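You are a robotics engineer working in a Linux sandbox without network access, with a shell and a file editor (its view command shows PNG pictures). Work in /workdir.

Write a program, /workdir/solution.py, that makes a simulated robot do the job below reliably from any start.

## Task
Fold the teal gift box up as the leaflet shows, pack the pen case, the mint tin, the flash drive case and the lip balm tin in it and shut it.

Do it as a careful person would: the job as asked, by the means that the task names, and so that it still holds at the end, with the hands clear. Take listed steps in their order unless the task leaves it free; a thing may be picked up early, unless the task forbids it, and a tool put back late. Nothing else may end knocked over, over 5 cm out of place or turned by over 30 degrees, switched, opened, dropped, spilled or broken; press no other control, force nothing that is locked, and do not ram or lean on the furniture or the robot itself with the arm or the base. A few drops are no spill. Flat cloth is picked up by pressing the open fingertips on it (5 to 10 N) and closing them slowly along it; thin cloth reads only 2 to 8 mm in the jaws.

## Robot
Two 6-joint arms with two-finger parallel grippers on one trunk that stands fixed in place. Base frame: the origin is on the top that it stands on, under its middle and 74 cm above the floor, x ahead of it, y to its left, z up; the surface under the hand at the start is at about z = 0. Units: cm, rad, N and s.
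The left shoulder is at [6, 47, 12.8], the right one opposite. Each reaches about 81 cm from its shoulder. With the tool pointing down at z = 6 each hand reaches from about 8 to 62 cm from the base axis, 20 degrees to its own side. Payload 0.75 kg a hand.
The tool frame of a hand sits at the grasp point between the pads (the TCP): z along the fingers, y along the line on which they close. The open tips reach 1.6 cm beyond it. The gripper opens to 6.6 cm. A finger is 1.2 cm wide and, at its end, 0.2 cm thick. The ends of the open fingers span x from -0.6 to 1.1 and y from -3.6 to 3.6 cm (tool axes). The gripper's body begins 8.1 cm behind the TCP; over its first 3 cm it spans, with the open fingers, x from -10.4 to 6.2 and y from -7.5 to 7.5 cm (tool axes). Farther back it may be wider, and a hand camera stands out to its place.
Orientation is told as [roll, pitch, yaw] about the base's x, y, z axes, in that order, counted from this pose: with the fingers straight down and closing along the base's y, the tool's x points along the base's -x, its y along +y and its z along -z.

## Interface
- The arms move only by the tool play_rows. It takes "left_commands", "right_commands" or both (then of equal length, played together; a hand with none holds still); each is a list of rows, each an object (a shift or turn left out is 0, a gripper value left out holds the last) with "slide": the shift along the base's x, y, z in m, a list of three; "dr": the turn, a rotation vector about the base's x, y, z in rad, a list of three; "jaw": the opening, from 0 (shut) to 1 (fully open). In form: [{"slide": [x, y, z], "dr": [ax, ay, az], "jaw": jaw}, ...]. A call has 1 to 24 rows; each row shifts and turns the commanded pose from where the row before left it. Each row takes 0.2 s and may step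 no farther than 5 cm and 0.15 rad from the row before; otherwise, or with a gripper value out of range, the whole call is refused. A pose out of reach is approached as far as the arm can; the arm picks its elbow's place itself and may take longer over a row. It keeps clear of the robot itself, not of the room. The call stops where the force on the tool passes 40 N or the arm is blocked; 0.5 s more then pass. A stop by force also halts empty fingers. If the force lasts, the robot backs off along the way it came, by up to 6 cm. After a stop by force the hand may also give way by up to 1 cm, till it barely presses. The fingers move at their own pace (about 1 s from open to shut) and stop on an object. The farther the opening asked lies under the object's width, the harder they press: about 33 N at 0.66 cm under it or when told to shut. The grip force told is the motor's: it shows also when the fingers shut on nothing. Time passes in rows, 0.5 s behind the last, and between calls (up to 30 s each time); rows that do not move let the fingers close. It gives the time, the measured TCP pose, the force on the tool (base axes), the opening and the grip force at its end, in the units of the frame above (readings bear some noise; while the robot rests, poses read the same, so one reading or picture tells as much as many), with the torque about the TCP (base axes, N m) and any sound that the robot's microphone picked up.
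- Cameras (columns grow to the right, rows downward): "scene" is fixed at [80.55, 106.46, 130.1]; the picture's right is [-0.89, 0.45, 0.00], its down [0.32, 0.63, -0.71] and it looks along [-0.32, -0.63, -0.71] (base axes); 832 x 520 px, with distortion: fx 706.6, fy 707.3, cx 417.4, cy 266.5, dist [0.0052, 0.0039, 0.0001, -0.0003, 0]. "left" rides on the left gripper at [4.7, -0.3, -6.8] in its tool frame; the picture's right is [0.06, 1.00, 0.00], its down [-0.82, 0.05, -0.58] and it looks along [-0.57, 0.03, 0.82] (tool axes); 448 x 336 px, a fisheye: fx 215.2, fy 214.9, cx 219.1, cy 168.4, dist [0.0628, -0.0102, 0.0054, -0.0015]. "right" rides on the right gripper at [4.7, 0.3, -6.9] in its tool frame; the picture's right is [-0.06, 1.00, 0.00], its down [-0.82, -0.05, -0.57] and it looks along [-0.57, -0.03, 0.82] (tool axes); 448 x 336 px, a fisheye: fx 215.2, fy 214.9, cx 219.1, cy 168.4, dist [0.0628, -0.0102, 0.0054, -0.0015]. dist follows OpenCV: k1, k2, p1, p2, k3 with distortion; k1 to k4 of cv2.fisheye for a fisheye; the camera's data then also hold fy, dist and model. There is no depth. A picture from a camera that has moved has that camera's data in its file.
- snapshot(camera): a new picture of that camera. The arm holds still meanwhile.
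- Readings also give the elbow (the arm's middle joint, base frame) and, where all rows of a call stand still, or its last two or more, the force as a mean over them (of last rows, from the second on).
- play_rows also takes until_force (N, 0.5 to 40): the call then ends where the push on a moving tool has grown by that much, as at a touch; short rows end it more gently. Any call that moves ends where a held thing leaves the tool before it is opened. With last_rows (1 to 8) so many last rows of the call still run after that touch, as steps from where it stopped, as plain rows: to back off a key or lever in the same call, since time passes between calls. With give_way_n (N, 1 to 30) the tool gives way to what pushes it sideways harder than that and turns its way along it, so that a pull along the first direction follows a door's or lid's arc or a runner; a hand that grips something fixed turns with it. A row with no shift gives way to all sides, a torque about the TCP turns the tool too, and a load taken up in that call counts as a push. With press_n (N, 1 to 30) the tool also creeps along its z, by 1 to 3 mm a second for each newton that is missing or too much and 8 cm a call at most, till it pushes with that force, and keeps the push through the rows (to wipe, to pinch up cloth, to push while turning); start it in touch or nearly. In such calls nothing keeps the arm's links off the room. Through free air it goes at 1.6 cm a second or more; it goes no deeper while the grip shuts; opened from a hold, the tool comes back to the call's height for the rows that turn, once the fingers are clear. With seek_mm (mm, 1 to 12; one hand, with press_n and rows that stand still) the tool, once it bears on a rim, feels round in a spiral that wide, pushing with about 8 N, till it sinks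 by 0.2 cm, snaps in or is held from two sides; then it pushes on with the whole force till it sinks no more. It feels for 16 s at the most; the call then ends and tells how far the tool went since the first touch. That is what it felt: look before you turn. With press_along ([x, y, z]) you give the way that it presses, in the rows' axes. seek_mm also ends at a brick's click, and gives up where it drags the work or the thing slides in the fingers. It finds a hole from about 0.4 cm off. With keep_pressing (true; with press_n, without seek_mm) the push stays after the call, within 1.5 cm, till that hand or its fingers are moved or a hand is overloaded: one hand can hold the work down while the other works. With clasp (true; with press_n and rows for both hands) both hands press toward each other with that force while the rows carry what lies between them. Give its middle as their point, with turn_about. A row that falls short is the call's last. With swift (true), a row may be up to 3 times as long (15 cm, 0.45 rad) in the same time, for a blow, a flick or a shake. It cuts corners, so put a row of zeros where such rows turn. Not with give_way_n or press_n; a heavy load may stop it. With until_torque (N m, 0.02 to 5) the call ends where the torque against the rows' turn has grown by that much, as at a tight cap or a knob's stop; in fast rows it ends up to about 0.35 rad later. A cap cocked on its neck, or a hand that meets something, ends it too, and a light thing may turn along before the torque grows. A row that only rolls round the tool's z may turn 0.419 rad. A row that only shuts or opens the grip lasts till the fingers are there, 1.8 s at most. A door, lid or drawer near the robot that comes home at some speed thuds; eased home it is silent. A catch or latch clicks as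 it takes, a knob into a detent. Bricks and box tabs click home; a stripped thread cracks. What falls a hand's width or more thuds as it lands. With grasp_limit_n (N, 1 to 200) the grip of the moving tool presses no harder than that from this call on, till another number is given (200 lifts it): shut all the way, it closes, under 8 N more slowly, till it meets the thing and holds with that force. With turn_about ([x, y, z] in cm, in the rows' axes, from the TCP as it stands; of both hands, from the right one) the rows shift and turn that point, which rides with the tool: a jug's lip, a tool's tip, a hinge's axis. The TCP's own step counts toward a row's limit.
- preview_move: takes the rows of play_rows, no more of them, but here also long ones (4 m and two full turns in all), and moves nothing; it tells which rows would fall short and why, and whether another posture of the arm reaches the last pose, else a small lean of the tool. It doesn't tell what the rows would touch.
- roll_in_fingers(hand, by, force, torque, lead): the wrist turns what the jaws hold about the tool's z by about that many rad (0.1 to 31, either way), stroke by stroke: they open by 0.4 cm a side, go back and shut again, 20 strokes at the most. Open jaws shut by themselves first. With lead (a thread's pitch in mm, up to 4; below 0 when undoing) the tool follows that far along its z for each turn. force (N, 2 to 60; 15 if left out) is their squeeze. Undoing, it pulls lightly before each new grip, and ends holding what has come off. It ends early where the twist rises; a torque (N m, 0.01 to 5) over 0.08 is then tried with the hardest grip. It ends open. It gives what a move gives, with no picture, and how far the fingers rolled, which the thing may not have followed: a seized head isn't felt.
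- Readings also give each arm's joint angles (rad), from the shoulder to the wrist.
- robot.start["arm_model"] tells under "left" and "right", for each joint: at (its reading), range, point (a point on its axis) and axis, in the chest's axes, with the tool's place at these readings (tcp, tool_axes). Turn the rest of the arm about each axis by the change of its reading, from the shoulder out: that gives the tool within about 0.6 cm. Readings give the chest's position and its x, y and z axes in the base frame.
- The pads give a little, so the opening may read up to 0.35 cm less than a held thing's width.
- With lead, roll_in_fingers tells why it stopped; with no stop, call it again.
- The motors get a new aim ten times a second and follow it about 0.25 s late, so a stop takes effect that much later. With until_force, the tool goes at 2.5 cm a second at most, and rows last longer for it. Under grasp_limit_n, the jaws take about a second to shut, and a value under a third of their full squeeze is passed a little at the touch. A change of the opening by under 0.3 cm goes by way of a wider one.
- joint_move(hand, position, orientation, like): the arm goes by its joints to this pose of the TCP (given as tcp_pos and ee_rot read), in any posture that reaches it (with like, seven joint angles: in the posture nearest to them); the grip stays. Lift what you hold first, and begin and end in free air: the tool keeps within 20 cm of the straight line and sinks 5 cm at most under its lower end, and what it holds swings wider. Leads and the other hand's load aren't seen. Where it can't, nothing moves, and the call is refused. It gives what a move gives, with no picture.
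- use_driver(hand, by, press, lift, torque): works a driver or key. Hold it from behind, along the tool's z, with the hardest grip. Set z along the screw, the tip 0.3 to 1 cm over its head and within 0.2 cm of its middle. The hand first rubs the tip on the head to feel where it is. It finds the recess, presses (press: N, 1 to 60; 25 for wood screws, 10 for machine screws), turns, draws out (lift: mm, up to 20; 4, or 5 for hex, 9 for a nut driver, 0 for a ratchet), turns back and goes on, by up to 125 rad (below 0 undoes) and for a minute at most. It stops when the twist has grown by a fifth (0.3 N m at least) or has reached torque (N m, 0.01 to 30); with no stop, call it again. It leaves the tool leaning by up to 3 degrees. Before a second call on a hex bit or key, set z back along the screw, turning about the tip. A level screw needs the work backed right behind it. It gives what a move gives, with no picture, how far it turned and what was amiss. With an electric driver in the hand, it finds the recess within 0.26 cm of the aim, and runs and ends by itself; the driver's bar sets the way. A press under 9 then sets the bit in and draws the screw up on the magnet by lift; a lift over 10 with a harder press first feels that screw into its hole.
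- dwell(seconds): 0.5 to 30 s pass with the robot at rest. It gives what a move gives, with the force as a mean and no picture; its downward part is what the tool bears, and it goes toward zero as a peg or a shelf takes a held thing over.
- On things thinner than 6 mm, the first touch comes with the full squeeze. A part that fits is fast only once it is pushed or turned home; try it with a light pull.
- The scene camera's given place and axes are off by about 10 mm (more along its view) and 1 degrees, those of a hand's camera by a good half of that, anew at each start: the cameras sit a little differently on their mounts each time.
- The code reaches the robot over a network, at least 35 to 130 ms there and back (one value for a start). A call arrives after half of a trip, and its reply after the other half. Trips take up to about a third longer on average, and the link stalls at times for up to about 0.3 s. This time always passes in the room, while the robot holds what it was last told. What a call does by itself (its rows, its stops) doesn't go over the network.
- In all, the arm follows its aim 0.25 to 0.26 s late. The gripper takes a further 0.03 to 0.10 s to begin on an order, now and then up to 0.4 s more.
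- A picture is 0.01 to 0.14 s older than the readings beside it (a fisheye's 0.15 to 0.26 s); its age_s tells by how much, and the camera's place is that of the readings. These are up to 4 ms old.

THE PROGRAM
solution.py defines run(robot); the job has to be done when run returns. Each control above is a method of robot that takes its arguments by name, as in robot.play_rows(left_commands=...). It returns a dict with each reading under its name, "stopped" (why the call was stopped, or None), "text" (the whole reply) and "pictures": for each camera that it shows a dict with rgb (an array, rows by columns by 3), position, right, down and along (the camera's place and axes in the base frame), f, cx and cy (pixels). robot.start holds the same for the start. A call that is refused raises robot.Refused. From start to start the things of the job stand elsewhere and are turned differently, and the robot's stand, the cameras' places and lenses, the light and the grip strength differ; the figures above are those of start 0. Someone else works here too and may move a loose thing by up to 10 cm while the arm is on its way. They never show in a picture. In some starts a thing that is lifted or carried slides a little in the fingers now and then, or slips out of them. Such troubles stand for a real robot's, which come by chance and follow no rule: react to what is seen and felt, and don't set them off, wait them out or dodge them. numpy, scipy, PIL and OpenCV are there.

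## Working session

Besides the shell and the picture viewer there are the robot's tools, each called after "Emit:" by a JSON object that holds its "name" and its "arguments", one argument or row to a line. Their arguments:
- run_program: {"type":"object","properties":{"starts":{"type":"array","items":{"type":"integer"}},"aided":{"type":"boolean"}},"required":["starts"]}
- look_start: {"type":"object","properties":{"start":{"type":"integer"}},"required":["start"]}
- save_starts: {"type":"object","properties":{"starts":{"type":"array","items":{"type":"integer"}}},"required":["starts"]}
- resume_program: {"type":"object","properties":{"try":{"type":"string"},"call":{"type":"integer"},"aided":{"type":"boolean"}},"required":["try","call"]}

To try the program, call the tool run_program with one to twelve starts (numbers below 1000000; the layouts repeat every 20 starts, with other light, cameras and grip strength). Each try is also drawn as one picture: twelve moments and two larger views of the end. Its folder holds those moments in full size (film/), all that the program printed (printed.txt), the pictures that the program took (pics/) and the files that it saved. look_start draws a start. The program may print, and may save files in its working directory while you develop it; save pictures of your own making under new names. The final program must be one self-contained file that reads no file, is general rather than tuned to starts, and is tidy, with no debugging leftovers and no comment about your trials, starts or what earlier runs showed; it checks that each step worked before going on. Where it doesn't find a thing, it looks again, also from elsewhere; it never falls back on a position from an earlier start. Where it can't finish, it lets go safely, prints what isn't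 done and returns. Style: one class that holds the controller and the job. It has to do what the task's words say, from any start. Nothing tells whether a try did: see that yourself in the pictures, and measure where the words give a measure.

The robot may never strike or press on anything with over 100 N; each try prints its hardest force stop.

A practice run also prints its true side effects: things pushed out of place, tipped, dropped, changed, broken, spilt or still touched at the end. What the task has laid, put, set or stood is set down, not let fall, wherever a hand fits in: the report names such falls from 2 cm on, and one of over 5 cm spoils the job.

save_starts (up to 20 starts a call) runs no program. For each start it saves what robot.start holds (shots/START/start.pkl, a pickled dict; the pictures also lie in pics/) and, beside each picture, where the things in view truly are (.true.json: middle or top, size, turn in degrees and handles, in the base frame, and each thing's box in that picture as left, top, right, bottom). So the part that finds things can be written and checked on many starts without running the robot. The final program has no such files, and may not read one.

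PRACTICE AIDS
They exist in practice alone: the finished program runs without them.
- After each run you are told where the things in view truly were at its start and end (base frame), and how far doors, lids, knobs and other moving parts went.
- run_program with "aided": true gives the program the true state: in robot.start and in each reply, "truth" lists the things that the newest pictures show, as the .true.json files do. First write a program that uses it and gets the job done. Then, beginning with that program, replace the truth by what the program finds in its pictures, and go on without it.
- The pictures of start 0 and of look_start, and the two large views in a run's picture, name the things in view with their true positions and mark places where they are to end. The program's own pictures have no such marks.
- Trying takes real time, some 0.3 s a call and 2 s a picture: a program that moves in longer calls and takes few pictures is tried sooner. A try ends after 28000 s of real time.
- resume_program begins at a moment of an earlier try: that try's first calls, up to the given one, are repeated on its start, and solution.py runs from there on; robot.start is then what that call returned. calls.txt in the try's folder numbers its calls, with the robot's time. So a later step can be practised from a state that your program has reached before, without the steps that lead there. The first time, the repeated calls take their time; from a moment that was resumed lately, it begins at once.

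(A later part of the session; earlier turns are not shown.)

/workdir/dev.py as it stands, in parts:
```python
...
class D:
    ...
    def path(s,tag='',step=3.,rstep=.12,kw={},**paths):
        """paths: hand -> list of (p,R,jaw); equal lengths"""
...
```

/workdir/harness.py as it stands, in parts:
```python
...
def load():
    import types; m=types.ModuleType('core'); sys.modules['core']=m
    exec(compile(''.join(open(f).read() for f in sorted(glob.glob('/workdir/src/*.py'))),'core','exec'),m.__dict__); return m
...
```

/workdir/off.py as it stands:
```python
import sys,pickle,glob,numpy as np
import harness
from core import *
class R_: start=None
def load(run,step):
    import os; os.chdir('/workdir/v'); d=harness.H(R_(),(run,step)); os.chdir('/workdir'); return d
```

```bash
cd /workdir && cat src/e_pack.py src/f_steps.py harness.py build.py
```

```text
    # ------------------------------------------------------------ packing

    def see(self, name, around, span, camera=None, floor=0.4, sides=4):
        """A gift's place and the heading of its grip line in the far hand's picture; None if it isn't seen."""
        camera = camera or self.picture(self.far)
        pose, score = find_gift(camera, GIFTS[name], around, span, floor, sides)
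        self.seen(name, camera, around, span, floor, sides, pose, score)
        return pose if score > (0.22 if GIFTS[name].round else 0.33) else None

    def survey(self, name, first):
        """Look for a gift from one place after another."""
        far, (B, origin), R = self.far, self.box_frame(), leaning(90, 30, -90)
        side = np.sign(self.arms[far].points[1, 1])
        for x, y in np.roll([(24, 29), (26, 36), (32, 22), (18, 22), (30, 2), (38, 12), (36, 34)], -first, 0):
            tip = (np.array([x, side * y, 22]) - origin) @ B
            if self.posture(far, *tip_at(tip, R)) is not None:
                self.fly(far, tip, R, JAW)
                pose = self.see(name, tip[:2] - (0, 8), 26)
                if pose is not None:
                    return pose
        raise Trouble(f"the {name} is nowhere to be seen")

    def hover(self, name):
        """Bring the open hand over a gift, until the picture shows it right underneath; gives pose and lean."""
        far, gift, pose = self.far, GIFTS[name], None
        for count in range(6):
            pose = self.survey(name, count) if pose is None else pose
            lean = self.choose(
                far, [(abs(tilt - 24) / 10, (pose[2] + turned, tilt, -90)) for tilt in (24, 14)
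                      for turned in (range(0, 360, 30) if gift.round else (90, 270))],
                lambda lean: [tip_at((*pose[:2], z), leaning(*lean)) for z in (8.5, 0.6)])
            self.fly(far, (*pose[:2], 8), leaning(*lean), JAW)
            before, pose = pose, self.see(name, pose[:2], 12)
            if pose is not None:
                turned = 0 if gift.round else (pose[2] - before[2] + 90) % 180 - 90
                if np.linalg.norm((pose - before)[:2]) < 1.5 and abs(turned) < 12:
                    return pose, (lean[0] + turned, *lean[1:])
        raise Trouble(f"the {name} is not to be made out from close by")

    def holds_gift(self):
        return self.held is not None and abs(self.arms[self.far].opening - GIFTS[self.held.name].size[0] + 0.1) < 0.5

    def pick(self, name):
        """Grip a gift just above what it lies on, and lift it."""
        far, (pose, lean) = self.far, self.hover(name)
        at, R = pose[:2] - 0.2 * heading(lean[0])[:2], leaning(*lean)
        width = GIFTS[name].size[0]
        self.trace(far, (*at, 3.8), R, jaw=min(JAW, width + 1.6))
        self.trace(far, [(*at, z) for z in (3.3, 2.9)], R, step=0.7, trim=False)
        floor = self.feel(far, at, R, 0, np.arange(2.6, -1, -0.2))
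        if floor > 1.9:
            raise Trouble(f"a finger came down on the {name}")
        if floor > 1.1:  # a finger is on the tray's rim
            self.trace(far, (*at, floor + 0.3), R, jaw=width + 0.4)
            floor = self.feel(far, at, R, 0, np.arange(floor, -1, -0.2))
        self.trace(far, (*at, floor + 0.45), R)
        self.grip(far, 0)
        B, origin = self.box_frame()
        self.held = SimpleNamespace(name=name, tilt=lean[1], hang=self.tip(far)[2] - floor + 0.2,
                                    taken=(B @ self.tip(far) + origin, B @ R))
        self.rec(far, 'grip', round(floor, 2), round(self.held.hang, 2))
        if not self.holds_gift():
            raise Trouble(f"the fingers missed the {name}")
        self.trace(far, [(*at, z) for z in (2.5, 8.5)], R, step=1.5)

    def set_down(self, at, R):
        """Lower the held gift till it rests, with the fingertips near a place, and let go."""
        far = self.far
        floor = self.feel(far, at[:2], R, 0, at[2] + np.arange(0.9, -1.5, -0.18))
        self.rec(far, 'put', round(floor - at[2], 2))
        if floor > at[2] + 1.1:
            raise Trouble(f"the {self.held.name} came down on something")
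        self.hold_here(far)
        self.grip(far, self.arms[far].opening + 0.7)
        self.held = None
        self.trace(far, (*at[:2], 3), R, step=1.5)
        self.play({far: self.rise(far, 7)})

    def put(self, name):
        """Lay the held gift in its place, allowing for how it sits in the fingers."""
        far, R, hang = self.far, leaning(90, self.held.tilt, -90), self.held.hang
        at = np.array([*GIFTS[name].place, CARD + hang]) - 0.2 * Y
        u = max(at[0], -3.4)
        self.fly(far, (u, 18, 8.5), R, None, 8.5)
        self.trace(far, (u, max(at[1], 0), 8.5), R)
        camera, tip = self.look(far, slip=2), self.tip(far)
        if not self.holds_gift():
            raise Trouble(f"the {name} slipped from the fingers")
        pose = self.see(name, tip[:2], 3, camera, tip[2] - hang, sides=3)
        if pose is not None:
            at[1] = GIFTS[name].place[1] - (pose[1] - tip[1])
        self.trace(far, [(u, max(at[1], -2.5), 7.5), (u, at[1], 4.5), (u, at[1], at[2] + 1.6), at + 1.2 * Z], R,
                   step=1, trim=False)
        self.set_down(at, R)

    def in_place(self, name):
        """Whether the far hand's camera shows a gift lying where it belongs in the box."""
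        far, gift = self.far, GIFTS[name]
        for shift in (0, 4):
            self.fly(far, (max(gift.place[0], -3.4), max(gift.place[1], 0) + shift, 10), leaning(90, 24, -90), JAW, 10)
            pose = self.see(name, gift.place, 4, self.look(far, slip=1), CARD, sides=3)
            if pose is not None:
                turned = 0 if gift.round else (pose[2] + 90) % 180 - 90
                return (abs(pose[:2] - gift.place) + abs(np.radians(turned)) * np.array(gift.size[1::-1]) / 2).max() < 1.4
        return False

    def pack(self, name):
        if self.held is None:
            self.park(self.near)
            self.pick(name)
        self.put(name)
        if not self.in_place(name):
            raise Trouble(f"the {name} does not lie in its place")

    # ------------------------------------------------------------ the job

    def steps(self):
        """What is to be done, how, and which hinges are left in doubt if it fails."""
        return [("find the blank", self.locate, []),
                ("fold up the sides", self.sides, ["side-", "side+"]),
                ("turn in the far ears", lambda: self.ears("+"), ["side+", "back ear+", "front ear+"]),
                ("turn in the near ears", lambda: self.ears("-"), ["side-", "back ear-", "front ear-"]),
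                ("raise the front wall", self.front, ["front", "inner"]),
                ("roll the front wall in", self.roll, ["front", "top", "inner"]),
                ("fold the lid's near wing", lambda: self.wing("-"), ["wing-"]),
                ("fold the lid's far wing", lambda: self.wing("+"), ["wing+"]),
                ("fold the lid's flap", self.flap, ["flap"]),
                ("raise the back wall", self.raise_back, ["back", "lid"]),
                ("bring the box near the gifts", lambda: self.slide(29.5, 7.5), []),
                *((f"pack the {name}", lambda name=name: self.pack(name), []) for name in GIFTS),
                ("shut the box", self.shut, ["back", "lid"])]

    def withdraw(self):
        """Take both hands off the box and out to their sides; a held gift stays in the hand."""
        if not self.holds_gift():
            self.held = None
        for hand, arm in self.arms.items():
            self.hold_here(hand)
            if self.reading[hand + "_finger_force"] > 2 and (hand != self.far or self.held is None):
                with suppress(Trouble):
                    self.grip(hand, arm.opening + 1.2 if hand == self.far else JAW)
        for back, apart in ((5, 0), (3, 8)):
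            with suppress(Trouble):
                poses = {hand: self.tool_pose(hand, arm.goal) for hand, arm in self.arms.items()}
                self.play({hand: self.line(hand, [(p - back * R[:, 2] + apart * self.homeward(hand), R, None)], 1.5)
                           for hand, (p, R, _) in poses.items()})
        for hand in self.arms:
            with suppress(Trouble):
                self.park(hand)

    def put_back(self):
        """Return a held gift to where it was taken from."""
        (B, origin), (tip, R) = self.box_frame(), self.held.taken
        at = (tip - origin) @ B
        self.fly(self.far, at + 1.5 * Z, B.T @ R)
        self.set_down(at, B.T @ R)

    def attempt(self, what, step, hinges):
        """Do a step; after trouble, draw back, look at the box afresh and try again."""
        for count in range(4):
            try:
                if count and step != self.locate:
                    self.locate(*hinges)
                step()
                return True
            except Trouble as trouble:
                print(f"Trying to {what}: {trouble}.")
                self.note('TROUBLE', trouble)
                self.withdraw()
        return False

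    def work(self):
        left = self.steps()
        while left and self.attempt(*left[0]):
            left.pop(0)
        if self.holds_gift():
            with suppress(Trouble):
                self.put_back()
        self.withdraw()
        print("Not done: " + "; ".join(step[0] for step in left) + "." if left else "The box is folded, packed and shut.")


def run(robot):
    BoxPacker(robot).work()
import sys,pickle,copy,glob,numpy as np,cv2
np.set_printoptions(precision=2,suppress=True,linewidth=200)
def load():
    import types; m=types.ModuleType('core'); sys.modules['core']=m
    exec(compile(''.join(open(f).read() for f in sorted(glob.glob('/workdir/src/*.py'))),'core','exec'),m.__dict__); return m
core=load()
TN={'front wall':'front','wall top':'top','inner wall':'inner','back wall':'back','lid':'lid','lid flap':'flap'}
for w,g in(('left','-'),('right','+')): TN.update({w+' side':'side'+g,w+' front ear':'front ear'+g,w+' back ear':'back ear'+g,w+' lid wing':'wing'+g})
sh=lambda n:n.replace('front ear','fe').replace('back ear','be').replace('side','s').replace('wing','w')
class H(core.BoxPacker):
    def __init__(s,robot,frm=None):
        s.f=open('log.txt','w'); s.n=0; s.tang={}; s.tbox=None; s.pics=[]; s.states={}; s.last={}; s.titems={}
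        if frm:
            st=pickle.load(open(glob.glob(f'/workdir/runs/{frm[0]}*/states.pkl')[0],'rb'))[frm[1]]
            s.__dict__.update(st); s.robot=robot
        else: super().__init__(robot); s.truth(robot.start)
    def note(s,*a): print(s.n,*a,file=s.f,flush=True)
    def truth(s,r):
        for t in r.get('truth') or []:
            if t['name']=='teal gift box': s.tbox=(*t['centre'],t['yaw'],t['tilt'])
            elif 'now' in t: s.tang[TN[t['name'][14:]]]=t['now']
            else: s.titems[t['name']]=t
    def changes(s):
        o=[f'{sh(k)}={v:.0f}' for k,v in s.tang.items() if abs(v-s.last.get(k,0))>.9]
        s.last.update({k:v for k,v in s.tang.items() if abs(v-s.last.get(k,0))>.9})
        if s.tbox and np.abs(np.array(s.tbox)-s.last.get('box',0)).max()>.15: o.append('box%s'%list(s.tbox)); s.last['box']=np.array(s.tbox)
        return ' '.join(o)
    def call(s,control,**k):
        s.n+=1; r=super().call(control,**k); s.truth(r)
        ex=[l[:170] for l in r['text'].split('\n') if l and not l.startswith(('left_','right_','clock','chest','left joints','right joints','stops so far'))] if control!='snapshot' else []
        if ex: s.note('  TXT',ex,*([sys._getframe(k).f_code.co_name for k in(3,4,5)]+[a.force for a in s.arms.values()] if 'limit' in r['text'] else []))
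        if control=='dwell' and k['seconds']>.6: s.note('wait',s.changes())
        if control=='snapshot':
            for c,p in r['pictures'].items(): cv2.imwrite(f'p{s.n:03d}{c[0]}.png',p['rgb'][:,:,::-1])
        return r
    def passes(s,*a):
        s.n+=1; return super().passes(*a)
    def play(s,plans,*a,**k):
        super().play(plans,*a,**k); o=[]
        for h in plans:
            A=s.arms[h]; e=s.tip(h)-s.tip(h,q=A.goal)
            o.append(f"{h[0]} e{e.round(1)} F{A.force.round().astype(int)}" if abs(e).max()>.35 or abs(A.force).max()>12 else '')
        c=s.changes()
        if c or any(o): s.note(sys._getframe(2).f_code.co_name,*o,c)
    def best_match(s,h,cam,check):
        s.pics.append((s.n,h,cam,s.snapshot(),)); t0=s.tip(h); f=super().best_match(h,cam,check); old=s.state; s.state=f.state; d=s.tip(h)-t0; s.state=old
        s.note('look',h[0],'' if f.share>=.62 else 'BAD','%.2f/%d'%(f.share,f.score),'d',d,' '.join(f'{sh(n)}={f.angles[n]:.0f}~{f.doubt[n]:.0f}({s.tang.get(n,np.nan):.0f})' for n in f.angles if s.doubt[n]>2 and (f.doubt[n]<s.doubt[n] or abs(f.angles[n]-s.tang.get(n,0))>9)),[sh(n) for n in f.astray] or '')
        return f
    def snapshot(s):
        d={k:v for k,v in s.__dict__.items() if k not in('f','robot','pics','states')}
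        d['reading']={k:v for k,v in s.reading.items() if k not in('pictures','truth')}
        return copy.deepcopy(d)
    def shot(s,c): s.call('snapshot',camera=c)
    def rec(s,hand,*t):
        arm=s.arms[hand]; s.note(*t,(s.tip(hand)-s.tip(hand,q=arm.goal)).round(1),(arm.force@s.box_frame()[0]).round(),arm.opening,s.changes())
    def seen(s,name,cam,around,span,floor,sides,pose,score):
        B,o=s.box_frame(); t=s.titems.get(name); T=None
        if t: T=np.array([*((np.array(t['centre'])-o)@B)[:2],t['yaw']-s.state[2]+90*(name=='pen case')])
        s.pics.append((s.n,name,cam,T,around,span,floor,sides)); e=pose-T if t else np.zeros(3); e[2]=(e[2]+90)%180-90
        s.note('see',name[:4],round(float(score),2),pose.round(1),'err',e.round(1),'off',(pose[:2]-around).round(1) if span<5 else '')
    def attempt(s,what,step,hinges):
        k=KEYS[[w[0] for w in s.steps()].index(what)]
        if k==s.upto: raise StopIteration
        if s.frm and k!=s.frm: return True
        s.frm=None; s.states[k]=s.snapshot(); s.note('=====',k,s.reading['clock']); return super().attempt(what,step,hinges)
KEYS='find_blank sides ears_far ears_near front roll wing_near wing_far flap raise_lid bring pen mint flash lip shut'.split()
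def go(robot,frm=None,upto=None,prep=None):
    d=H(robot,frm); d.frm=frm and frm[1]; d.upto=upto
    for k,v in dict(clicks=0,held=None,first_place=d.state[:2].copy() if frm else None).items(): d.__dict__.setdefault(k,v)
    if prep: prep(d)
    try: d.work(); d.note('===== end',d.reading['clock'])
    except StopIteration: d.states[upto]=d.snapshot(); d.note('=====',upto,d.reading['clock'])
    finally:
        pickle.dump(d.states,open('states.pkl','wb')); pickle.dump(d.pics,open('pics.pkl','wb'))
    d.shot('scene'); d.note('final',{sh(k):round(v) for k,v in d.tang.items()})
import glob,re,sys
src=''.join(open(f).read() for f in sorted(glob.glob('/workdir/src/*.py')))
out=''.join(l for l in src.splitlines(True) if not re.match(r'\s*self\.(note|rec|seen)\(',l))
out=re.sub(r'\n{4,}','\n\n\n',out)
compile(out,'solution','exec')
open('/workdir/'+(sys.argv[1] if len(sys.argv)>1 else 'solution.py'),'w').write(out)
print(len(out.splitlines()),'lines; longest',max(map(len,out.splitlines())))
```

```bash
cd /workdir && for r in 078_start33 078_start22 078_start36; do echo "#### $r"; awk '/===== shut/{p=1} p' runs/$r/log.txt | cut -c1-230; done
```

```text
#### 078_start33
843 ===== shut 1446.2
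848 look l  0.94/261 d [-0.05  0.13 -0.  ]  
849 nudge  box[30.0, -14.7, 0.2, 87.0, 0]
851 choose 1.0 (90, 48, -90)
854 look l  0.95/352 d [ 0.07  0.13 -0.01]  
855 hold_rim l e[0.1 0.  0.5] F[0 1 5] 
856 shut l e[-0.   0.  -0.1] F[ 4 -3 17] 
856 rim [3.99 8.75 4.98] [-0.   0.  -0.1] [ 4. -3. 17.] 3.98 
857 choose -0.16 (0, np.float64(0.0))
860 shut  back=90 lid=50
860 half [-0.2  0.1  0. ] [-6. -7.  0.] 6.59 
861 choose 1.0 (150, 38, -90)
865 stop_behind  box[30.2, -14.5, 0.2, 87.0, 0]
868 look l  0.82/134 d [-0.29 -0.3   0.02] lid=52~2(51) ['s-']
869 stop_behind  be-=90
871 shut  top=79 back=84 lid=64 flap=49 box[30.5, -14.5, 0.2, 86.0, 0]
871 58 [ 0.1  0.1 -0.1] [4. 4. 9.] 6.15 
872   TXT ['stopped in row 3 (right hand): the held thing left the tool; the commanded pose is now the measured one']
872 go on 2 {'left': array([-0.1,  0.7, -0.8]), 'right': array([0.3, 1.3, 1.1])}
873 play r e[-0.2  0.2  0.7] F[6 7 2] back=86 lid=60 flap=74
873 shut r e[-0.2  0.2  0.7] F[6 7 2] 
873 60 [-0.2  0.2  0.7] [6. 8. 2.] 4.85 
874 shut r e[-0.3  0.2  0.8] F[-5 -6  0] back=84 lid=65 flap=87
874 62 [-0.3  0.2  0.8] [-5. -7.  0.] 4.4 
875 shut r e[-0.3  0.2  0.8] F[-3 -5  0] lid=68 flap=98 box[30.5, -14.4, 0.2, 87.0, 0]
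875 65 [-0.3  0.2  0.8] [-3. -5.  0.] 3.87 
876 shut r e[-0.2  0.2  0.7] F[-7 -7  0] lid=72 flap=100
876 69 [-0.2  0.2  0.7] [-6. -7.  0.] 3.9 
877 shut r e[-0.2  0.2  0.8] F[-6 -6  1] back=85 lid=74 flap=102 box[30.2, -14.5, 0.2, 86.0, 0]
877 73 [-0.2  0.2  0.8] [-6. -7.  1.] 3.54 
878 shut r e[-0.1  0.2  0.9] F[8 5 0] lid=76 flap=99
878 76 [-0.1  0.2  0.9] [ 7.  6. -0.] 3.2 
879 shut r e[0.  0.3 1.1] F[4 5 4] w+=95 lid=78 flap=89 box[30.5, -14.4, 0.2, 86.0, 0]
879 79 [0.  0.3 1.1] [4. 5. 4.] 3.35 
880 shut r e[-0.1  0.3  1.8] F[3 3 9] 
880 83 [-0.1  0.3  1.8] [3. 3. 9.] 3.43 
881 shut r e[-0.1  0.4  2.5] F[ 0  1 15] 
881 87 [-0.1  0.4  2.5] [-0.  1. 15.] 3.78 
882 shut r e[0.  0.5 3.1] F[-2  0 20] box[30.7, -14.2, 0.2, 86.0, 0]
882 90 [0.  0.5 3.1] [-2.  0. 20.] 3.74 
883 attempt r e[0.  0.5 3.1] F[-5 -3 33] 
884 shut l e[ 0.1 -0.5  1.6] F[ 0 -7 -1] top=81 inner=98
885 wait top=84 inner=96
886 shut r e[0.1 0.2 0.8] F[ 0  0 -4] back=50 lid=45 flap=63
887 wait 
893 shut   be-=88
895 look r  0.71/466 d [-1.6  -2.49 -0.03] back=101~2(50) lid=79~2(46) 
897 look l  0.73/531 d [-0.18  0.02  0.02]  
903 ===== end 1561.2
904 final {'s+': 89, 'fe+': 90, 'be+': 88, 'front': 89, 'top': 83, 'inner': 96, 'back': 50, 'w+': 95, 's-': 90, 'fe-': 90, 'be-': 88, 'w-': 98, 'lid': 46, 'flap': 63}
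#### 078_start22
873 ===== shut 1583.9
876 nudge l e[ 0.1 -0.3  0.5] F[ 1 -2  2] 
878 look l  0.92/275 d [-0.03  0.11 -0.02]  
879 nudge  back=36 box[29.4, -15.0, 0.2, 87.0, 0]
881 choose 1.0 (90, 48, -90)
882 hold_rim l e[ 0.1 -0.3  0.5] F[ 1 -2  3] 
884 look l  0.96/367 d [0.06 0.33 0.01]  
885 hold_rim l e[ 0.  -0.1  0.4] F[0 0 6] 
886 shut l e[ 0.  0. -0.] F[ 5 -4 18] 
886 rim [3.94 8.63 4.96] [ 0.  0. -0.] [ 5. -4. 18.] 3.97 
887 choose -0.03 (0, np.float64(0.0))
890 shut  lid=50
890 half [-0.3  0.2  0. ] [-6. -5. -1.] 6.6 
891 choose 1.0 (150, 38, -90)
895 stop_behind  box[29.6, -14.8, 0.2, 86.0, 0]
896 stop_behind  back=90
898 look l  0.83/133 d [-0.35 -0.25  0.06] lid=53~2(51) ['s-']
899 stop_behind  be-=90
901 shut  back=84 lid=64 flap=47 box[29.9, -14.8, 0.2, 86.0, 0]
901 58 [ 0.   0.  -0.1] [ 5.  3. 10.] 6.19 
902   TXT ['stopped in row 3 (right hand): the held thing left the tool; the commanded pose is now the measured one']
902 go on 2 {'left': array([ 0.5,  0.7, -0.9]), 'right': array([-1.3, -0.8,  0. ])}
903 play  back=89 lid=56 flap=68
903 60 [-0.3  0.1  0.2] [ 4.  3. 11.] 6.0 
904 shut r e[-0.9  0.3  1.1] F[-7 -6  7] back=90 lid=50 flap=94 box[30.2, -14.6, 0.1, 87.0, 0]
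904 62 [-0.9  0.3  1.1] [-7. -7.  7.] 4.97 
905 shut r e[-1.   0.4  1.3] F[-9 -6  7] lid=52 flap=106
905 65 [-1.   0.4  1.3] [-8. -7.  7.] 4.42 
906 shut r e[-0.8  0.4  1.3] F[-8 -7  8] lid=57 flap=110
906 69 [-0.8  0.4  1.3] [-7. -7.  8.] 4.27 
907 shut r e[-0.6  0.4  1.4] F[-9 -6  9] lid=60
907 73 [-0.6  0.4  1.4] [-8. -7.  9.] 4.33 
908 shut r e[-0.6  0.5  2.1] F[ 7  3 12] lid=58 flap=102
908 76 [-0.6  0.5  2.1] [ 7.  3. 12.] 4.65 
909 shut r e[-0.2  0.5  2.3] F[ 7  5 14] lid=61 flap=80
909 79 [-0.2  0.5  2.3] [ 6.  6. 14.] 5.59 
910 shut r e[0.2 0.4 2.4] F[ 8  7 15] inner=102 back=84 lid=72 flap=48
910 83 [0.2 0.4 2.4] [ 7.  7. 15.] 6.59 
911   TXT ['stopped in row 2 (right hand): the force on the tool passed its limit at 48 N (the readings are from after the stop); the commanded pose is now the measured one'] pinch shut attempt [-0.8  0.6 -0.4] [-6.4 -5.3  5.2]
911 TROUBLE a move ended early (stopped in row 2 (right hand): the force on the tool passed its limit at 48 N (the readings are from after the stop); the commanded pose is now the measured one)
913 attempt l e[ 0.2 -0.5  1.3] F[  1 -11  -1]  top=77 back=78 be-=89 lid=50 flap=52 box[30.4, -14.6, 0.2, 86.0, 0]
914 attempt l e[ 0.2 -0.4  0.7] F[ 0 -8 -2] r e[0.4 0.1 0.2] F[3 6 2] back=49 be-=88 lid=36 flap=64 box[30.1, -15.7, 0.2, 87.0, 0]
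924 attempt r e[-0.2  0.1 -0.5] F[ 1 -1  2]  
926 look r  0.89/717 d [-1.25 -0.3   0.14] back=98~2(49) lid=81~2(36) 
928 look l  0.90/567 d [ 0.21  0.3  -0.01]  
929 work l e[ 0.  -0.1 -0.4] F[ 0  0 -4]  
934 ===== end 1683.7
935 final {'fe+': 90, 'inner': 102, 'top': 77, 'front': 90, 's+': 89, 'fe-': 90, 'back': 49, 's-': 91, 'be-': 88, 'w-': 91, 'be+': 89, 'w+': 96, 'lid': 36, 'flap': 64}
#### 078_start36
881 ===== shut 1542.5
886 look l  0.94/405 d [-0.02  0.13 -0.04]  
887 nudge  box[29.6, -14.8, 0.2, 87.0, 0]
888 nudge l e[ 0.   0.  -0.5] F[ 0  0 -5] box[29.6, -14.8, 0.2, 86.0, 0]
889 choose 0.98 (90, 48, -90)
890 hold_rim l e[-0.2 -0.1  0.4] F[ 0 -2  3] 
892 look l  0.94/358 d [0.03 0.04 0.  ]  
893 hold_rim l e[ 0.1 -0.1  0.4] F[-1  2  5] 
894 shut l e[-0. -0. -0.] F[ 1  2 20] 
894 rim [3.96 8.59 4.97] [-0. -0. -0.] [ 1.  2. 20.] 3.95 
895 choose -0.18 (0, np.float64(0.0))
898 shut  lid=51
898 half [-0.2 -0.1 -0.1] [-6. -6. -0.] 6.6 
899 choose 1.0 (150, 38, -90)
900 stop_behind  box[29.7, -14.8, 0.2, 87.0, 0]
903 stop_behind  box[29.8, -14.7, 0.2, 86.0, 0]
904 stop_behind  back=90
906 look l  0.80/116 d [-0.34 -0.15 -0.01] lid=52~3(52) ['s-']
907 stop_behind l e[-0.1 -0.1  0.4] F[ 0 -1  1] be-=90
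909 shut  lid=57 flap=63 box[30.2, -14.7, 0.2, 86.0, 0]
909 58 [-0.  -0.  -0.2] [1. 2. 4.] 5.41 
910 shut  back=89 lid=64 flap=78
910 60 [-0.2 -0.1 -0.3] [-4. -6. -0.] 4.93 
911 shut  back=88 lid=68 flap=89 box[30.0, -14.7, 0.2, 86.0, 0]
911 62 [-0.2 -0.1 -0.2] [-4. -6. -0.] 4.38 
912 shut  be+=89 back=85 lid=72 flap=100
912 65 [-0.2 -0.  -0.2] [-5. -7.  1.] 3.94 
913 shut  lid=76 flap=102
913 69 [-0.2  0.  -0.2] [-5. -7.  1.] 3.86 
914 shut  back=86 lid=79 flap=106
914 73 [-0.2 -0.  -0.2] [-6. -7.  0.] 3.49 
915 shut  lid=81 flap=104 box[29.8, -14.7, 0.2, 86.0, 0]
915 76 [-0.2 -0.  -0.2] [11.  8. -0.] 3.2 
916 shut  w+=100 lid=84 flap=92
916 79 [-0.1 -0.  -0.2] [6. 6. 2.] 3.34 
917 shut  back=87 lid=87 flap=91
917 83 [-0.  -0.1 -0.2] [5. 6. 2.] 3.48 
918 shut  lid=91 flap=88
918 87 [-0.1 -0.1 -0.3] [6. 6. 1.] 3.66 
919 shut  lid=94 flap=86
919 90 [-0.1 -0.1 -0.3] [4. 6. 2.] 3.65 
920 attempt r e[-0.1 -0.1 -0.4] F[1 1 8] 
921 shut  lid=95 flap=84
922 wait 
924 wait 
930 shut  l e[-0.1  0.4  0.1] F[-4  7 -1] 
932 look r  0.95/636 d [ 1.58 -0.82  0.05] back=87~2(88) lid=93~2(95) 
934 look l  0.96/536 d [0.12 0.42 0.04]  
940 ===== end 1654.0
941 final {'s+': 90, 'fe+': 90, 'be+': 89, 'front': 90, 'top': 76, 'inner': 102, 'back': 88, 'w+': 100, 'lid': 95, 'fe-': 90, 's-': 91, 'be-': 90, 'w-': 96, 'flap': 84}
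```

```bash
cd /workdir && cat runs/078_start25/log.txt | cut -c1-260 | head -50; cat runs/078_start25/printed.txt | head -30; head -30 runs/078_start22/log.txt | cut -c1-230; cat viz.py; cat v/ov2.py
```

```text
0 ===== find_blank 0.0
1 locate  box[20.0, -17.0, 0.2, 90.0, 0]
7   TXT ["left hand out of reach, approached as far as the arm can: row 7 (row 7: the arm would meet the robot's body; short by 1.1 cm and 0.052 rad)"]
7 TROUBLE a move ended early (out of reach)
8 attempt l e[ 0.1  0.3 -0.8] F[ 0 -1 -3] r e[-3.4  0.1  1.3] F[ 1  2 -4] 
9   TXT ["right hand out of reach, approached as far as the arm can: row 9 (row 9: the arm can't take that pose from this posture; short by 0.9 cm and 0.017 rad)"]
10 withdraw l e[ 0.   1.6 -0.5] F[ 0 -7  2] 
20   TXT ["left hand out of reach, approached as far as the arm can: row 7 (row 7: the arm would meet the robot's body; short by 1.1 cm and 0.052 rad)"]
20 TROUBLE a move ended early (out of reach)
21 attempt l e[ 0.1  0.3 -0.9] F[ 0 -1 -5] r e[-3.4  0.2  1.2] F[ 0  1 -4] 
22   TXT ['right hand out of reach, approached as far as the arm can: row 10 (row 10: joint 5, 6 at its end (1 is at the shoulder); short by 1.7 cm and 0.0 rad)']
23 withdraw l e[ 0.2  0.5 -0.3] F[ 0 -7  1] 
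33   TXT ["left hand out of reach, approached as far as the arm can: row 7 (row 7: the arm would meet the robot's body; short by 1.1 cm and 0.052 rad)"]
33 TROUBLE a move ended early (out of reach)
34 attempt l e[ 0.2  0.4 -0.8] F[ 0  0 -5] r e[-3.4  0.2  1.1] F[ 1  1 -5] 
35   TXT ['right hand out of reach, approached as far as the arm can: row 9 (row 9: joint 5, 6 at its end (1 is at the shoulder); short by 0.4 cm and 0.0 rad)']
36 withdraw l e[ 0.3  1.6 -0.6] F[ 0 -8  2] 
46   TXT ["left hand out of reach, approached as far as the arm can: row 7 (row 7: the arm would meet the robot's body; short by 1.1 cm and 0.052 rad)"]
46 TROUBLE a move ended early (out of reach)
47 attempt l e[ 0.1  0.2 -0.9] F[ 1  0 -4] r e[-3.4  0.2  1.1] F[ 0  2 -3] 
48   TXT ['right hand out of reach, approached as far as the arm can: row 10 (row 10: joint 5, 6 at its end (1 is at the shoulder); short by 1.6 cm and 0.0 rad)']
58 ===== end 103.5
59 final {'fe+': 0, 's+': 0, 'front': 0, 'top': 0, 'inner': 0, 'be+': 0, 'back': 0, 'fe-': 0, 's-': 0, 'be-': 0, 'w-': 0, 'lid': 0, 'w+': 0, 'flap': 0}
Trying to find the blank: a move ended early (out of reach).
Trying to find the blank: a move ended early (out of reach).
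Trying to find the blank: a move ended early (out of reach).
Trying to find the blank: a move ended early (out of reach).
Not done: find the blank; fold up the sides; turn in the far ears; turn in the near ears; raise the front wall; roll the front wall in; fold the lid's near wing; fold the lid's far wing; fold the lid's flap; raise the back wall; bring the box near the gifts; pack the pen case; pack the mint tin; pack the flash drive case; pack the lip balm tin; shut the box.
0 ===== find_blank 0.0
1 locate  box[20.0, -17.0, 0.2, 90.0, 0]
9 look l BAD 0.40/37 d [-4.47  0.83 -0.11]  ['be+', 'w+', 's+', 'lid', 'base', 's-', 'back']
9 look l BAD 0.41/45 d [-1.58  0.21 -0.25]  ['be+', 'w+', 's+', 'lid', 'base', 's-', 'back']
9 TROUBLE the left hand's camera does not show the box as expected
10 attempt l e[-0.1 -0.1 -0.4] F[ 0  1 -4]  
11   TXT ['right hand out of reach, approached as far as the arm can: row 4 (row 4: joint 6 at its end (1 is at the shoulder); short by 1.4 cm and 0.0 rad)']
12 withdraw l e[-0.1  3.9 -1.1] F[ 1 -8  2] 
24 look l BAD 0.40/44 d [-4.55  0.24  0.11]  ['be+', 'w+', 's+', 'lid', 'be-', 'base', 's-', 'back']
24 look l BAD 0.41/46 d [-1.67  0.22 -0.2 ]  ['be+', 'w+', 's+', 'lid', 'base', 's-', 'back']
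24 TROUBLE the left hand's camera does not show the box as expected
26   TXT ['right hand out of reach, approached as far as the arm can: row 4 (row 4: joint 6 at its end (1 is at the shoulder); short by 1.3 cm and 0.0 rad)']
27 withdraw l e[-0.3  3.9 -1.2] F[ 0 -9  1] 
39 look l BAD 0.41/44 d [-4.    0.73 -0.24]  ['be+', 'w+', 's+', 'lid', 'base', 's-', 'back']
39 look l BAD 0.36/16 d [-0.48  0.03 -0.05]  ['front', 'be+', 'w+', 's+', 'lid', 'be-', 'base', 's-', 'back']
39 TROUBLE the left hand's camera does not show the box as expected
40 attempt l e[ 0.2 -0.1 -0.4] F[-1  0 -5]  
41   TXT ['right hand out of reach, approached as far as the arm can: row 4 (row 4: joint 6 at its end (1 is at the shoulder); short by 1.4 cm and 0.0 rad)']
42 withdraw l e[-0.2  3.8 -1.2] F[ 0 -8  3] 
53 look r  0.92/389 d [1.64 0.07 0.14]  
55 look l  0.93/401 d [ 0.09 -0.61 -0.12]  
58 look r  0.79/346 d [-0.14  0.07  0.  ]  ['fe+']
60 look l  0.96/311 d [-0.06  0.04 -0.08]  
60 ===== sides 97.9
61 sides l e[-0.   0.1 -0.6] F[ 0  0 -4] 
63 choose 1.0 ((0, -9.65), 0, 0)
66 look r  0.80/183 d [-0.03  0.05  0.09]  
70 feel r e[ 0.1 -0.   0.2] F[-1  0 23] 
70 touch right 0.22 [-0.8  0.2 23.1]
71 fold_up  box[19.9, -16.5, 0.2, 90.0, 0]
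from off import *
def restore(run,k):
    import os
    P=pickle.load(open(glob.glob(f'/workdir/runs/{run}*/pics.pkl')[0],'rb')); P=[p for p in P if p[0]==k][0]
    os.chdir('/workdir/v'); d=harness.H.__new__(harness.H); d.__dict__.update(P[3]); d.f=sys.stdout; d.pics=[]; os.chdir('/workdir')
    return d,P[1],P[2]
def draw(cam,angles,sc=2):
    im=cv2.resize(cam['rgb'][:,:,::-1],None,fx=sc,fy=sc,interpolation=cv2.INTER_CUBIC)
    px=visible_edges(cam,angles)[1]
    for p in px: cv2.circle(im,tuple(((p+.5)*sc).astype(int)),1,(0,0,255),-1)
    return im
import sys; sys.path.insert(0,'/workdir')
from viz import *
def paint(d,cam):
    B,o=d.box_frame(); ring=np.array([4.4*heading(a)+z*Z for a in range(0,360,20) for z in (0,5)])
    rgb=cam['rgb'].copy(); cv2.fillConvexPoly(rgb,cv2.convexHull(project(cam,(ring-o)@B).astype(np.int32)),0); return dict(cam,rgb=rgb)
ims=[]
for a in sys.argv[1:]:
    run,k=a.split(':'); k=int(k)
    d,h,cam=restore(run,k); cam=paint(d,cam)
    f=d.match(h,cam,d.angles,d.doubt,True); d.state=f.state; c2=d.view(h,cam['rgb'])
    sc=1.7
    im=cv2.resize(cam['rgb'][:,:,::-1],None,fx=sc,fy=sc,interpolation=cv2.INTER_CUBIC)
    maps=colour_maps(cam['rgb'])
    pts,px,way,idx,_=visible_edges(c2,f.angles); off,found=teal_ends(maps,px,way,2.5)
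    iv=(sample(maps[2], px + 2 * way) > 0.9) & (sample(maps[2], px - 2 * way) > 0.9)
    for p,o,g,w,v in zip(px,off,found,way,iv):
        cv2.circle(im,tuple(((p+.5)*sc).astype(int)),1,(0,255,0) if g and abs(o)<1.2 else (0,255,255) if g else (0,0,255) if v else (255,0,0),-1)
    cv2.putText(im,f'{k} {f.share:.2f}',(5,18),0,.6,(0,255,255),2); ims.append(im)
while len(ims)%2: ims.append(ims[0]*0)
cv2.imwrite('v/m.png',np.vstack([np.hstack(ims[i:i+2]) for i in range(0,len(ims),2)]))
```

```bash
cd /workdir && ls runs/078_start25/*.png | head; cat > v/sc1.py <<'E'
import sys; sys.path.insert(0,'/workdir')
from viz import *
import pickle
ims=[]
for r,n in (('078_start25','p005s'),('078_start22','p005s')):
    f=glob.glob(f'runs/{r}/p00*s.png')[0]; print(f); ims.append(cv2.imread(f))
cv2.imwrite('v/m.png',np.hstack(ims))
E
python3 v/sc1.py; ls runs/078_start25 runs/078_start25/pics | head -40; ls shots | head -50; cat off.py
```

```text
runs/078_start25/film.png
runs/078_start25/p005s.png
runs/078_start25/p018s.png
runs/078_start25/p031s.png
runs/078_start25/p044s.png
runs/078_start25/p059s.png
runs/078_start25/p005s.png
runs/078_start22/p005s.png
runs/078_start25:
calls.txt
film
film.png
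log.txt
p005s.png
p018s.png
p031s.png
p044s.png
p059s.png
pics
pics.pkl
printed.txt
solution.py
states.pkl

runs/078_start25/pics:
000_left.json
000_left.png
000_right.json
000_right.png
000_scene.json
000_scene.png
006_scene.json
006_scene.png
022_scene.json
022_scene.png
038_scene.json
038_scene.png
054_scene.json
054_scene.png
073_scene.json
073_scene.png
0
1
10
11
12
13
14
15
16
17
18
19
2
3
4
5
6
7
8
9
import sys,pickle,glob,numpy as np
import harness
from core import *
class R_: start=None
def load(run,step):
    import os; os.chdir('/workdir/v'); d=harness.H(R_(),(run,step)); os.chdir('/workdir'); return d
```

View /workdir/v/m.png

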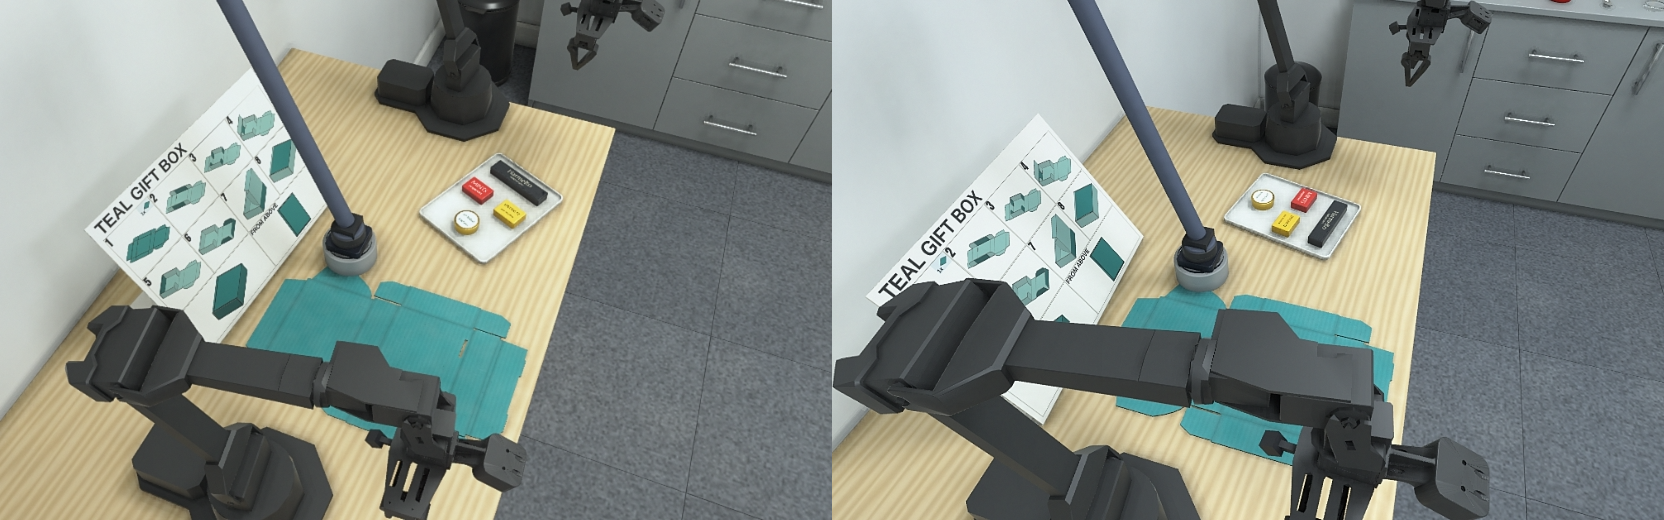

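```bash
cd /workdir && cat > v/sc2.py <<'E'
import sys,json,time; sys.path.insert(0,'/workdir')
from viz import *
for k in range(20):
    s=pickle.load(open(f'shots/{k}/start.pkl','rb')); c=s['pictures']['scene']; print(k,np.array(c['position']),np.array(c['along']),s['left_tcp_pos'],s['right_tcp_pos'])
def loadcam(f):
    c=json.load(open(f)); c['rgb']=cv2.imread(f[:-4]+'png')[:,:,::-1].copy(); return c
c=loadcam('runs/078_start25/pics/006_scene.json'); print({k:v for k,v in c.items() if k!='rgb'})
c=loadcam('runs/078_start22/pics/006_scene.json'); print({k:v for k,v in c.items() if k!='rgb'})
print(s['arm_model']['left'])
E
python3 v/sc2.py; nproc
```

```text
0 [ 80.55 106.46 130.1 ] [-0.32 -0.63 -0.71] [34.29, 42.51, 31.26] [39.6, -46.93, 20.46]
1 [ 90.41 121.   111.33] [-0.36 -0.73 -0.58] [38.17, 31.61, 23.46] [34.72, -7.06, 20.62]
2 [ 61.17 -56.19  64.54] [-0.52  0.58 -0.63] [28.1, 21.59, 30.66] [34.69, -7.08, 20.54]
3 [ 30.37 -60.97  72.2 ] [-0.18  0.67 -0.72] [30.38, 37.52, 25.08] [35.27, -3.25, 20.58]
4 [ 79.91  94.1  133.72] [-0.37 -0.57 -0.73] [43.99, 33.74, 20.73] [34.96, -5.68, 20.62]
5 [137.65 112.46 144.6 ] [-0.55 -0.55 -0.63] [36.48, 30.57, 25.7] [34.16, -9.39, 23.28]
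6 [56.08 45.18 80.79] [-0.38 -0.55 -0.74] [35.19, 22.7, 20.85] [35.0, -5.37, 20.56]
7 [ 96.67 105.68 110.17] [-0.46 -0.67 -0.59] [35.26, 28.97, 27.49] [35.31, -3.06, 20.5]
8 [113.18  96.28 104.57] [-0.54 -0.62 -0.58] [30.0, 29.25, 33.18] [39.58, -47.01, 20.45]
9 [ 57.13 -44.34  89.15] [-0.42  0.41 -0.81] [37.06, 34.89, 28.48] [39.59, -47.04, 20.44]
10 [ 74.72 -52.09  72.72] [-0.42  0.57 -0.71] [34.45, 23.77, 25.65] [33.98, -10.16, 22.69]
11 [ 82.51 -61.48  62.72] [-0.55  0.6  -0.58] [32.97, 13.02, 20.76] [31.91, -15.42, 20.8]
12 [ 44.76 -69.09  60.75] [-0.35  0.72 -0.59] [27.72, 31.4, 33.32] [35.23, -3.62, 20.59]
13 [122.    84.5  124.11] [-0.57 -0.5  -0.65] [41.89, 41.75, 26.31] [35.0, -5.29, 20.56]
14 [  74.09 -102.79  119.98] [-0.34  0.64 -0.69] [27.48, 22.43, 32.34] [28.96, -0.66, 20.61]
15 [ 41.31 -72.6   59.08] [-0.28  0.75 -0.6 ] [40.66, 32.24, 24.59] [34.9, -6.18, 23.71]
16 [ 90.99 102.69 126.76] [-0.39 -0.61 -0.68] [27.5, 31.58, 33.29] [28.96, -0.31, 20.5]
17 [-23.94  53.68  74.83] [ 0.44 -0.54 -0.72] [35.3, 2.75, 20.58] [37.16, -34.65, 25.88]
18 [ 73.45 -74.21  94.85] [-0.38  0.61 -0.69] [40.77, 38.23, 24.47] [28.9, 1.44, 20.44]
19 [ 45.55  71.2  112.36] [-0.22 -0.56 -0.8 ] [33.87, 24.61, 26.34] [34.77, -6.8, 20.61]
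{'position': [39.34, -72.23, 108.19], 'right': [0.9397, 0.342, 0.0], 'down': [0.2755, -0.7571, -0.5923], 'along': [-0.2026, 0.5566, -0.8057], 'f': 706.6, 'cx': 417.4, 'cy': 266.5, 'fy': 707.3, 'dist': [0.0052, 0.0039, 0.0001, -0.0003, 0], 'model': 'radial', 'age_s': 0.105}
{'position': [29.66, -62.14, 75.98], 'right': [0.9594, 0.282, 0.0], 'down': [0.2089, -0.7106, -0.6718], 'along': [-0.1895, 0.6445, -0.7407], 'f': 537.3, 'cx': 417.4, 'cy': 266.5, 'fy': 537.9, 'dist': [0.0052, 0.0039, 0.0001, -0.0003, 0], 'model': 'radial', 'age_s': 0.103}
{'at': [0.67666, 0.00681, 0.0, 1.44566, -0.00017, 1.69978, 0.6744], 'range': [[-3.05433, 3.05433], [-1.81514, 1.22173], [0.0, 0.0], [0.03491, 3.10669], [-3.05433, 3.05433], [-1.8326, 2.19911], [-3.05433, 3.05433]], 'point': [[6.0, 47.0, -4.8], [6.0, 47.0, 0.0], [6.0, 47.0, 0.0], [10.8, 43.14, 29.96], [26.29, 30.71, 32.32], [34.03, 24.49, 33.5], [33.94, 24.56, 23.03]], 'axis': [[0.0, 0.0, -1.0], [0.6262, 0.7797, 0.0], [0.0, 0.0, 0.0], [0.6262, 0.7797, 0.0], [-0.7743, 0.6218, -0.1179], [0.6261, 0.7797, 0.0003], [0.0083, -0.007, 0.9999]], 'slides': [False, False, False, False, False, False, False], 'tcp': [33.87, 24.63, 13.53], 'tool_axes': [[-1.0, 0.0014, 0.0075], [0.0015, 1.0, 0.007], [-0.0075, 0.007, -0.9999]]}
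2
```

```bash
cd /workdir && cat > v/mm.py <<'E'
import sys,glob,cv2,numpy as np
ims=[]
for a in sys.argv[2:]:
    run,k=a.split(':'); im=cv2.imread(glob.glob(f'/workdir/runs/{run}*/p{int(k):03d}?.png')[0])
    im=cv2.resize(im,(int(im.shape[1]*336/im.shape[0]),336)); im=np.pad(im,((0,0),(0,540-im.shape[1]),(0,0)))
    cv2.putText(im,a,(5,18),0,.55,(0,255,255),2); ims.append(im)
n=int(sys.argv[1])
while len(ims)%n: ims.append(ims[0]*0)
cv2.imwrite('/workdir/v/m.png',np.vstack([np.hstack(ims[i:i+n]) for i in range(0,len(ims),n)]))
E
ls runs/078_start33/p89* runs/078_start22/p92* runs/078_start36/p9[23]*; python3 v/mm.py 3 078_start33:892 078_start33:895 078_start33:897 078_start22:923 078_start22:926 078_start22:928 078_start36:929 078_start36:932 078_start36:934
```

```text
runs/078_start22/p923s.png
runs/078_start22/p926r.png
runs/078_start22/p928l.png
runs/078_start33/p892s.png
runs/078_start33/p895r.png
runs/078_start33/p897l.png
runs/078_start36/p929s.png
runs/078_start36/p932r.png
runs/078_start36/p934l.png
```

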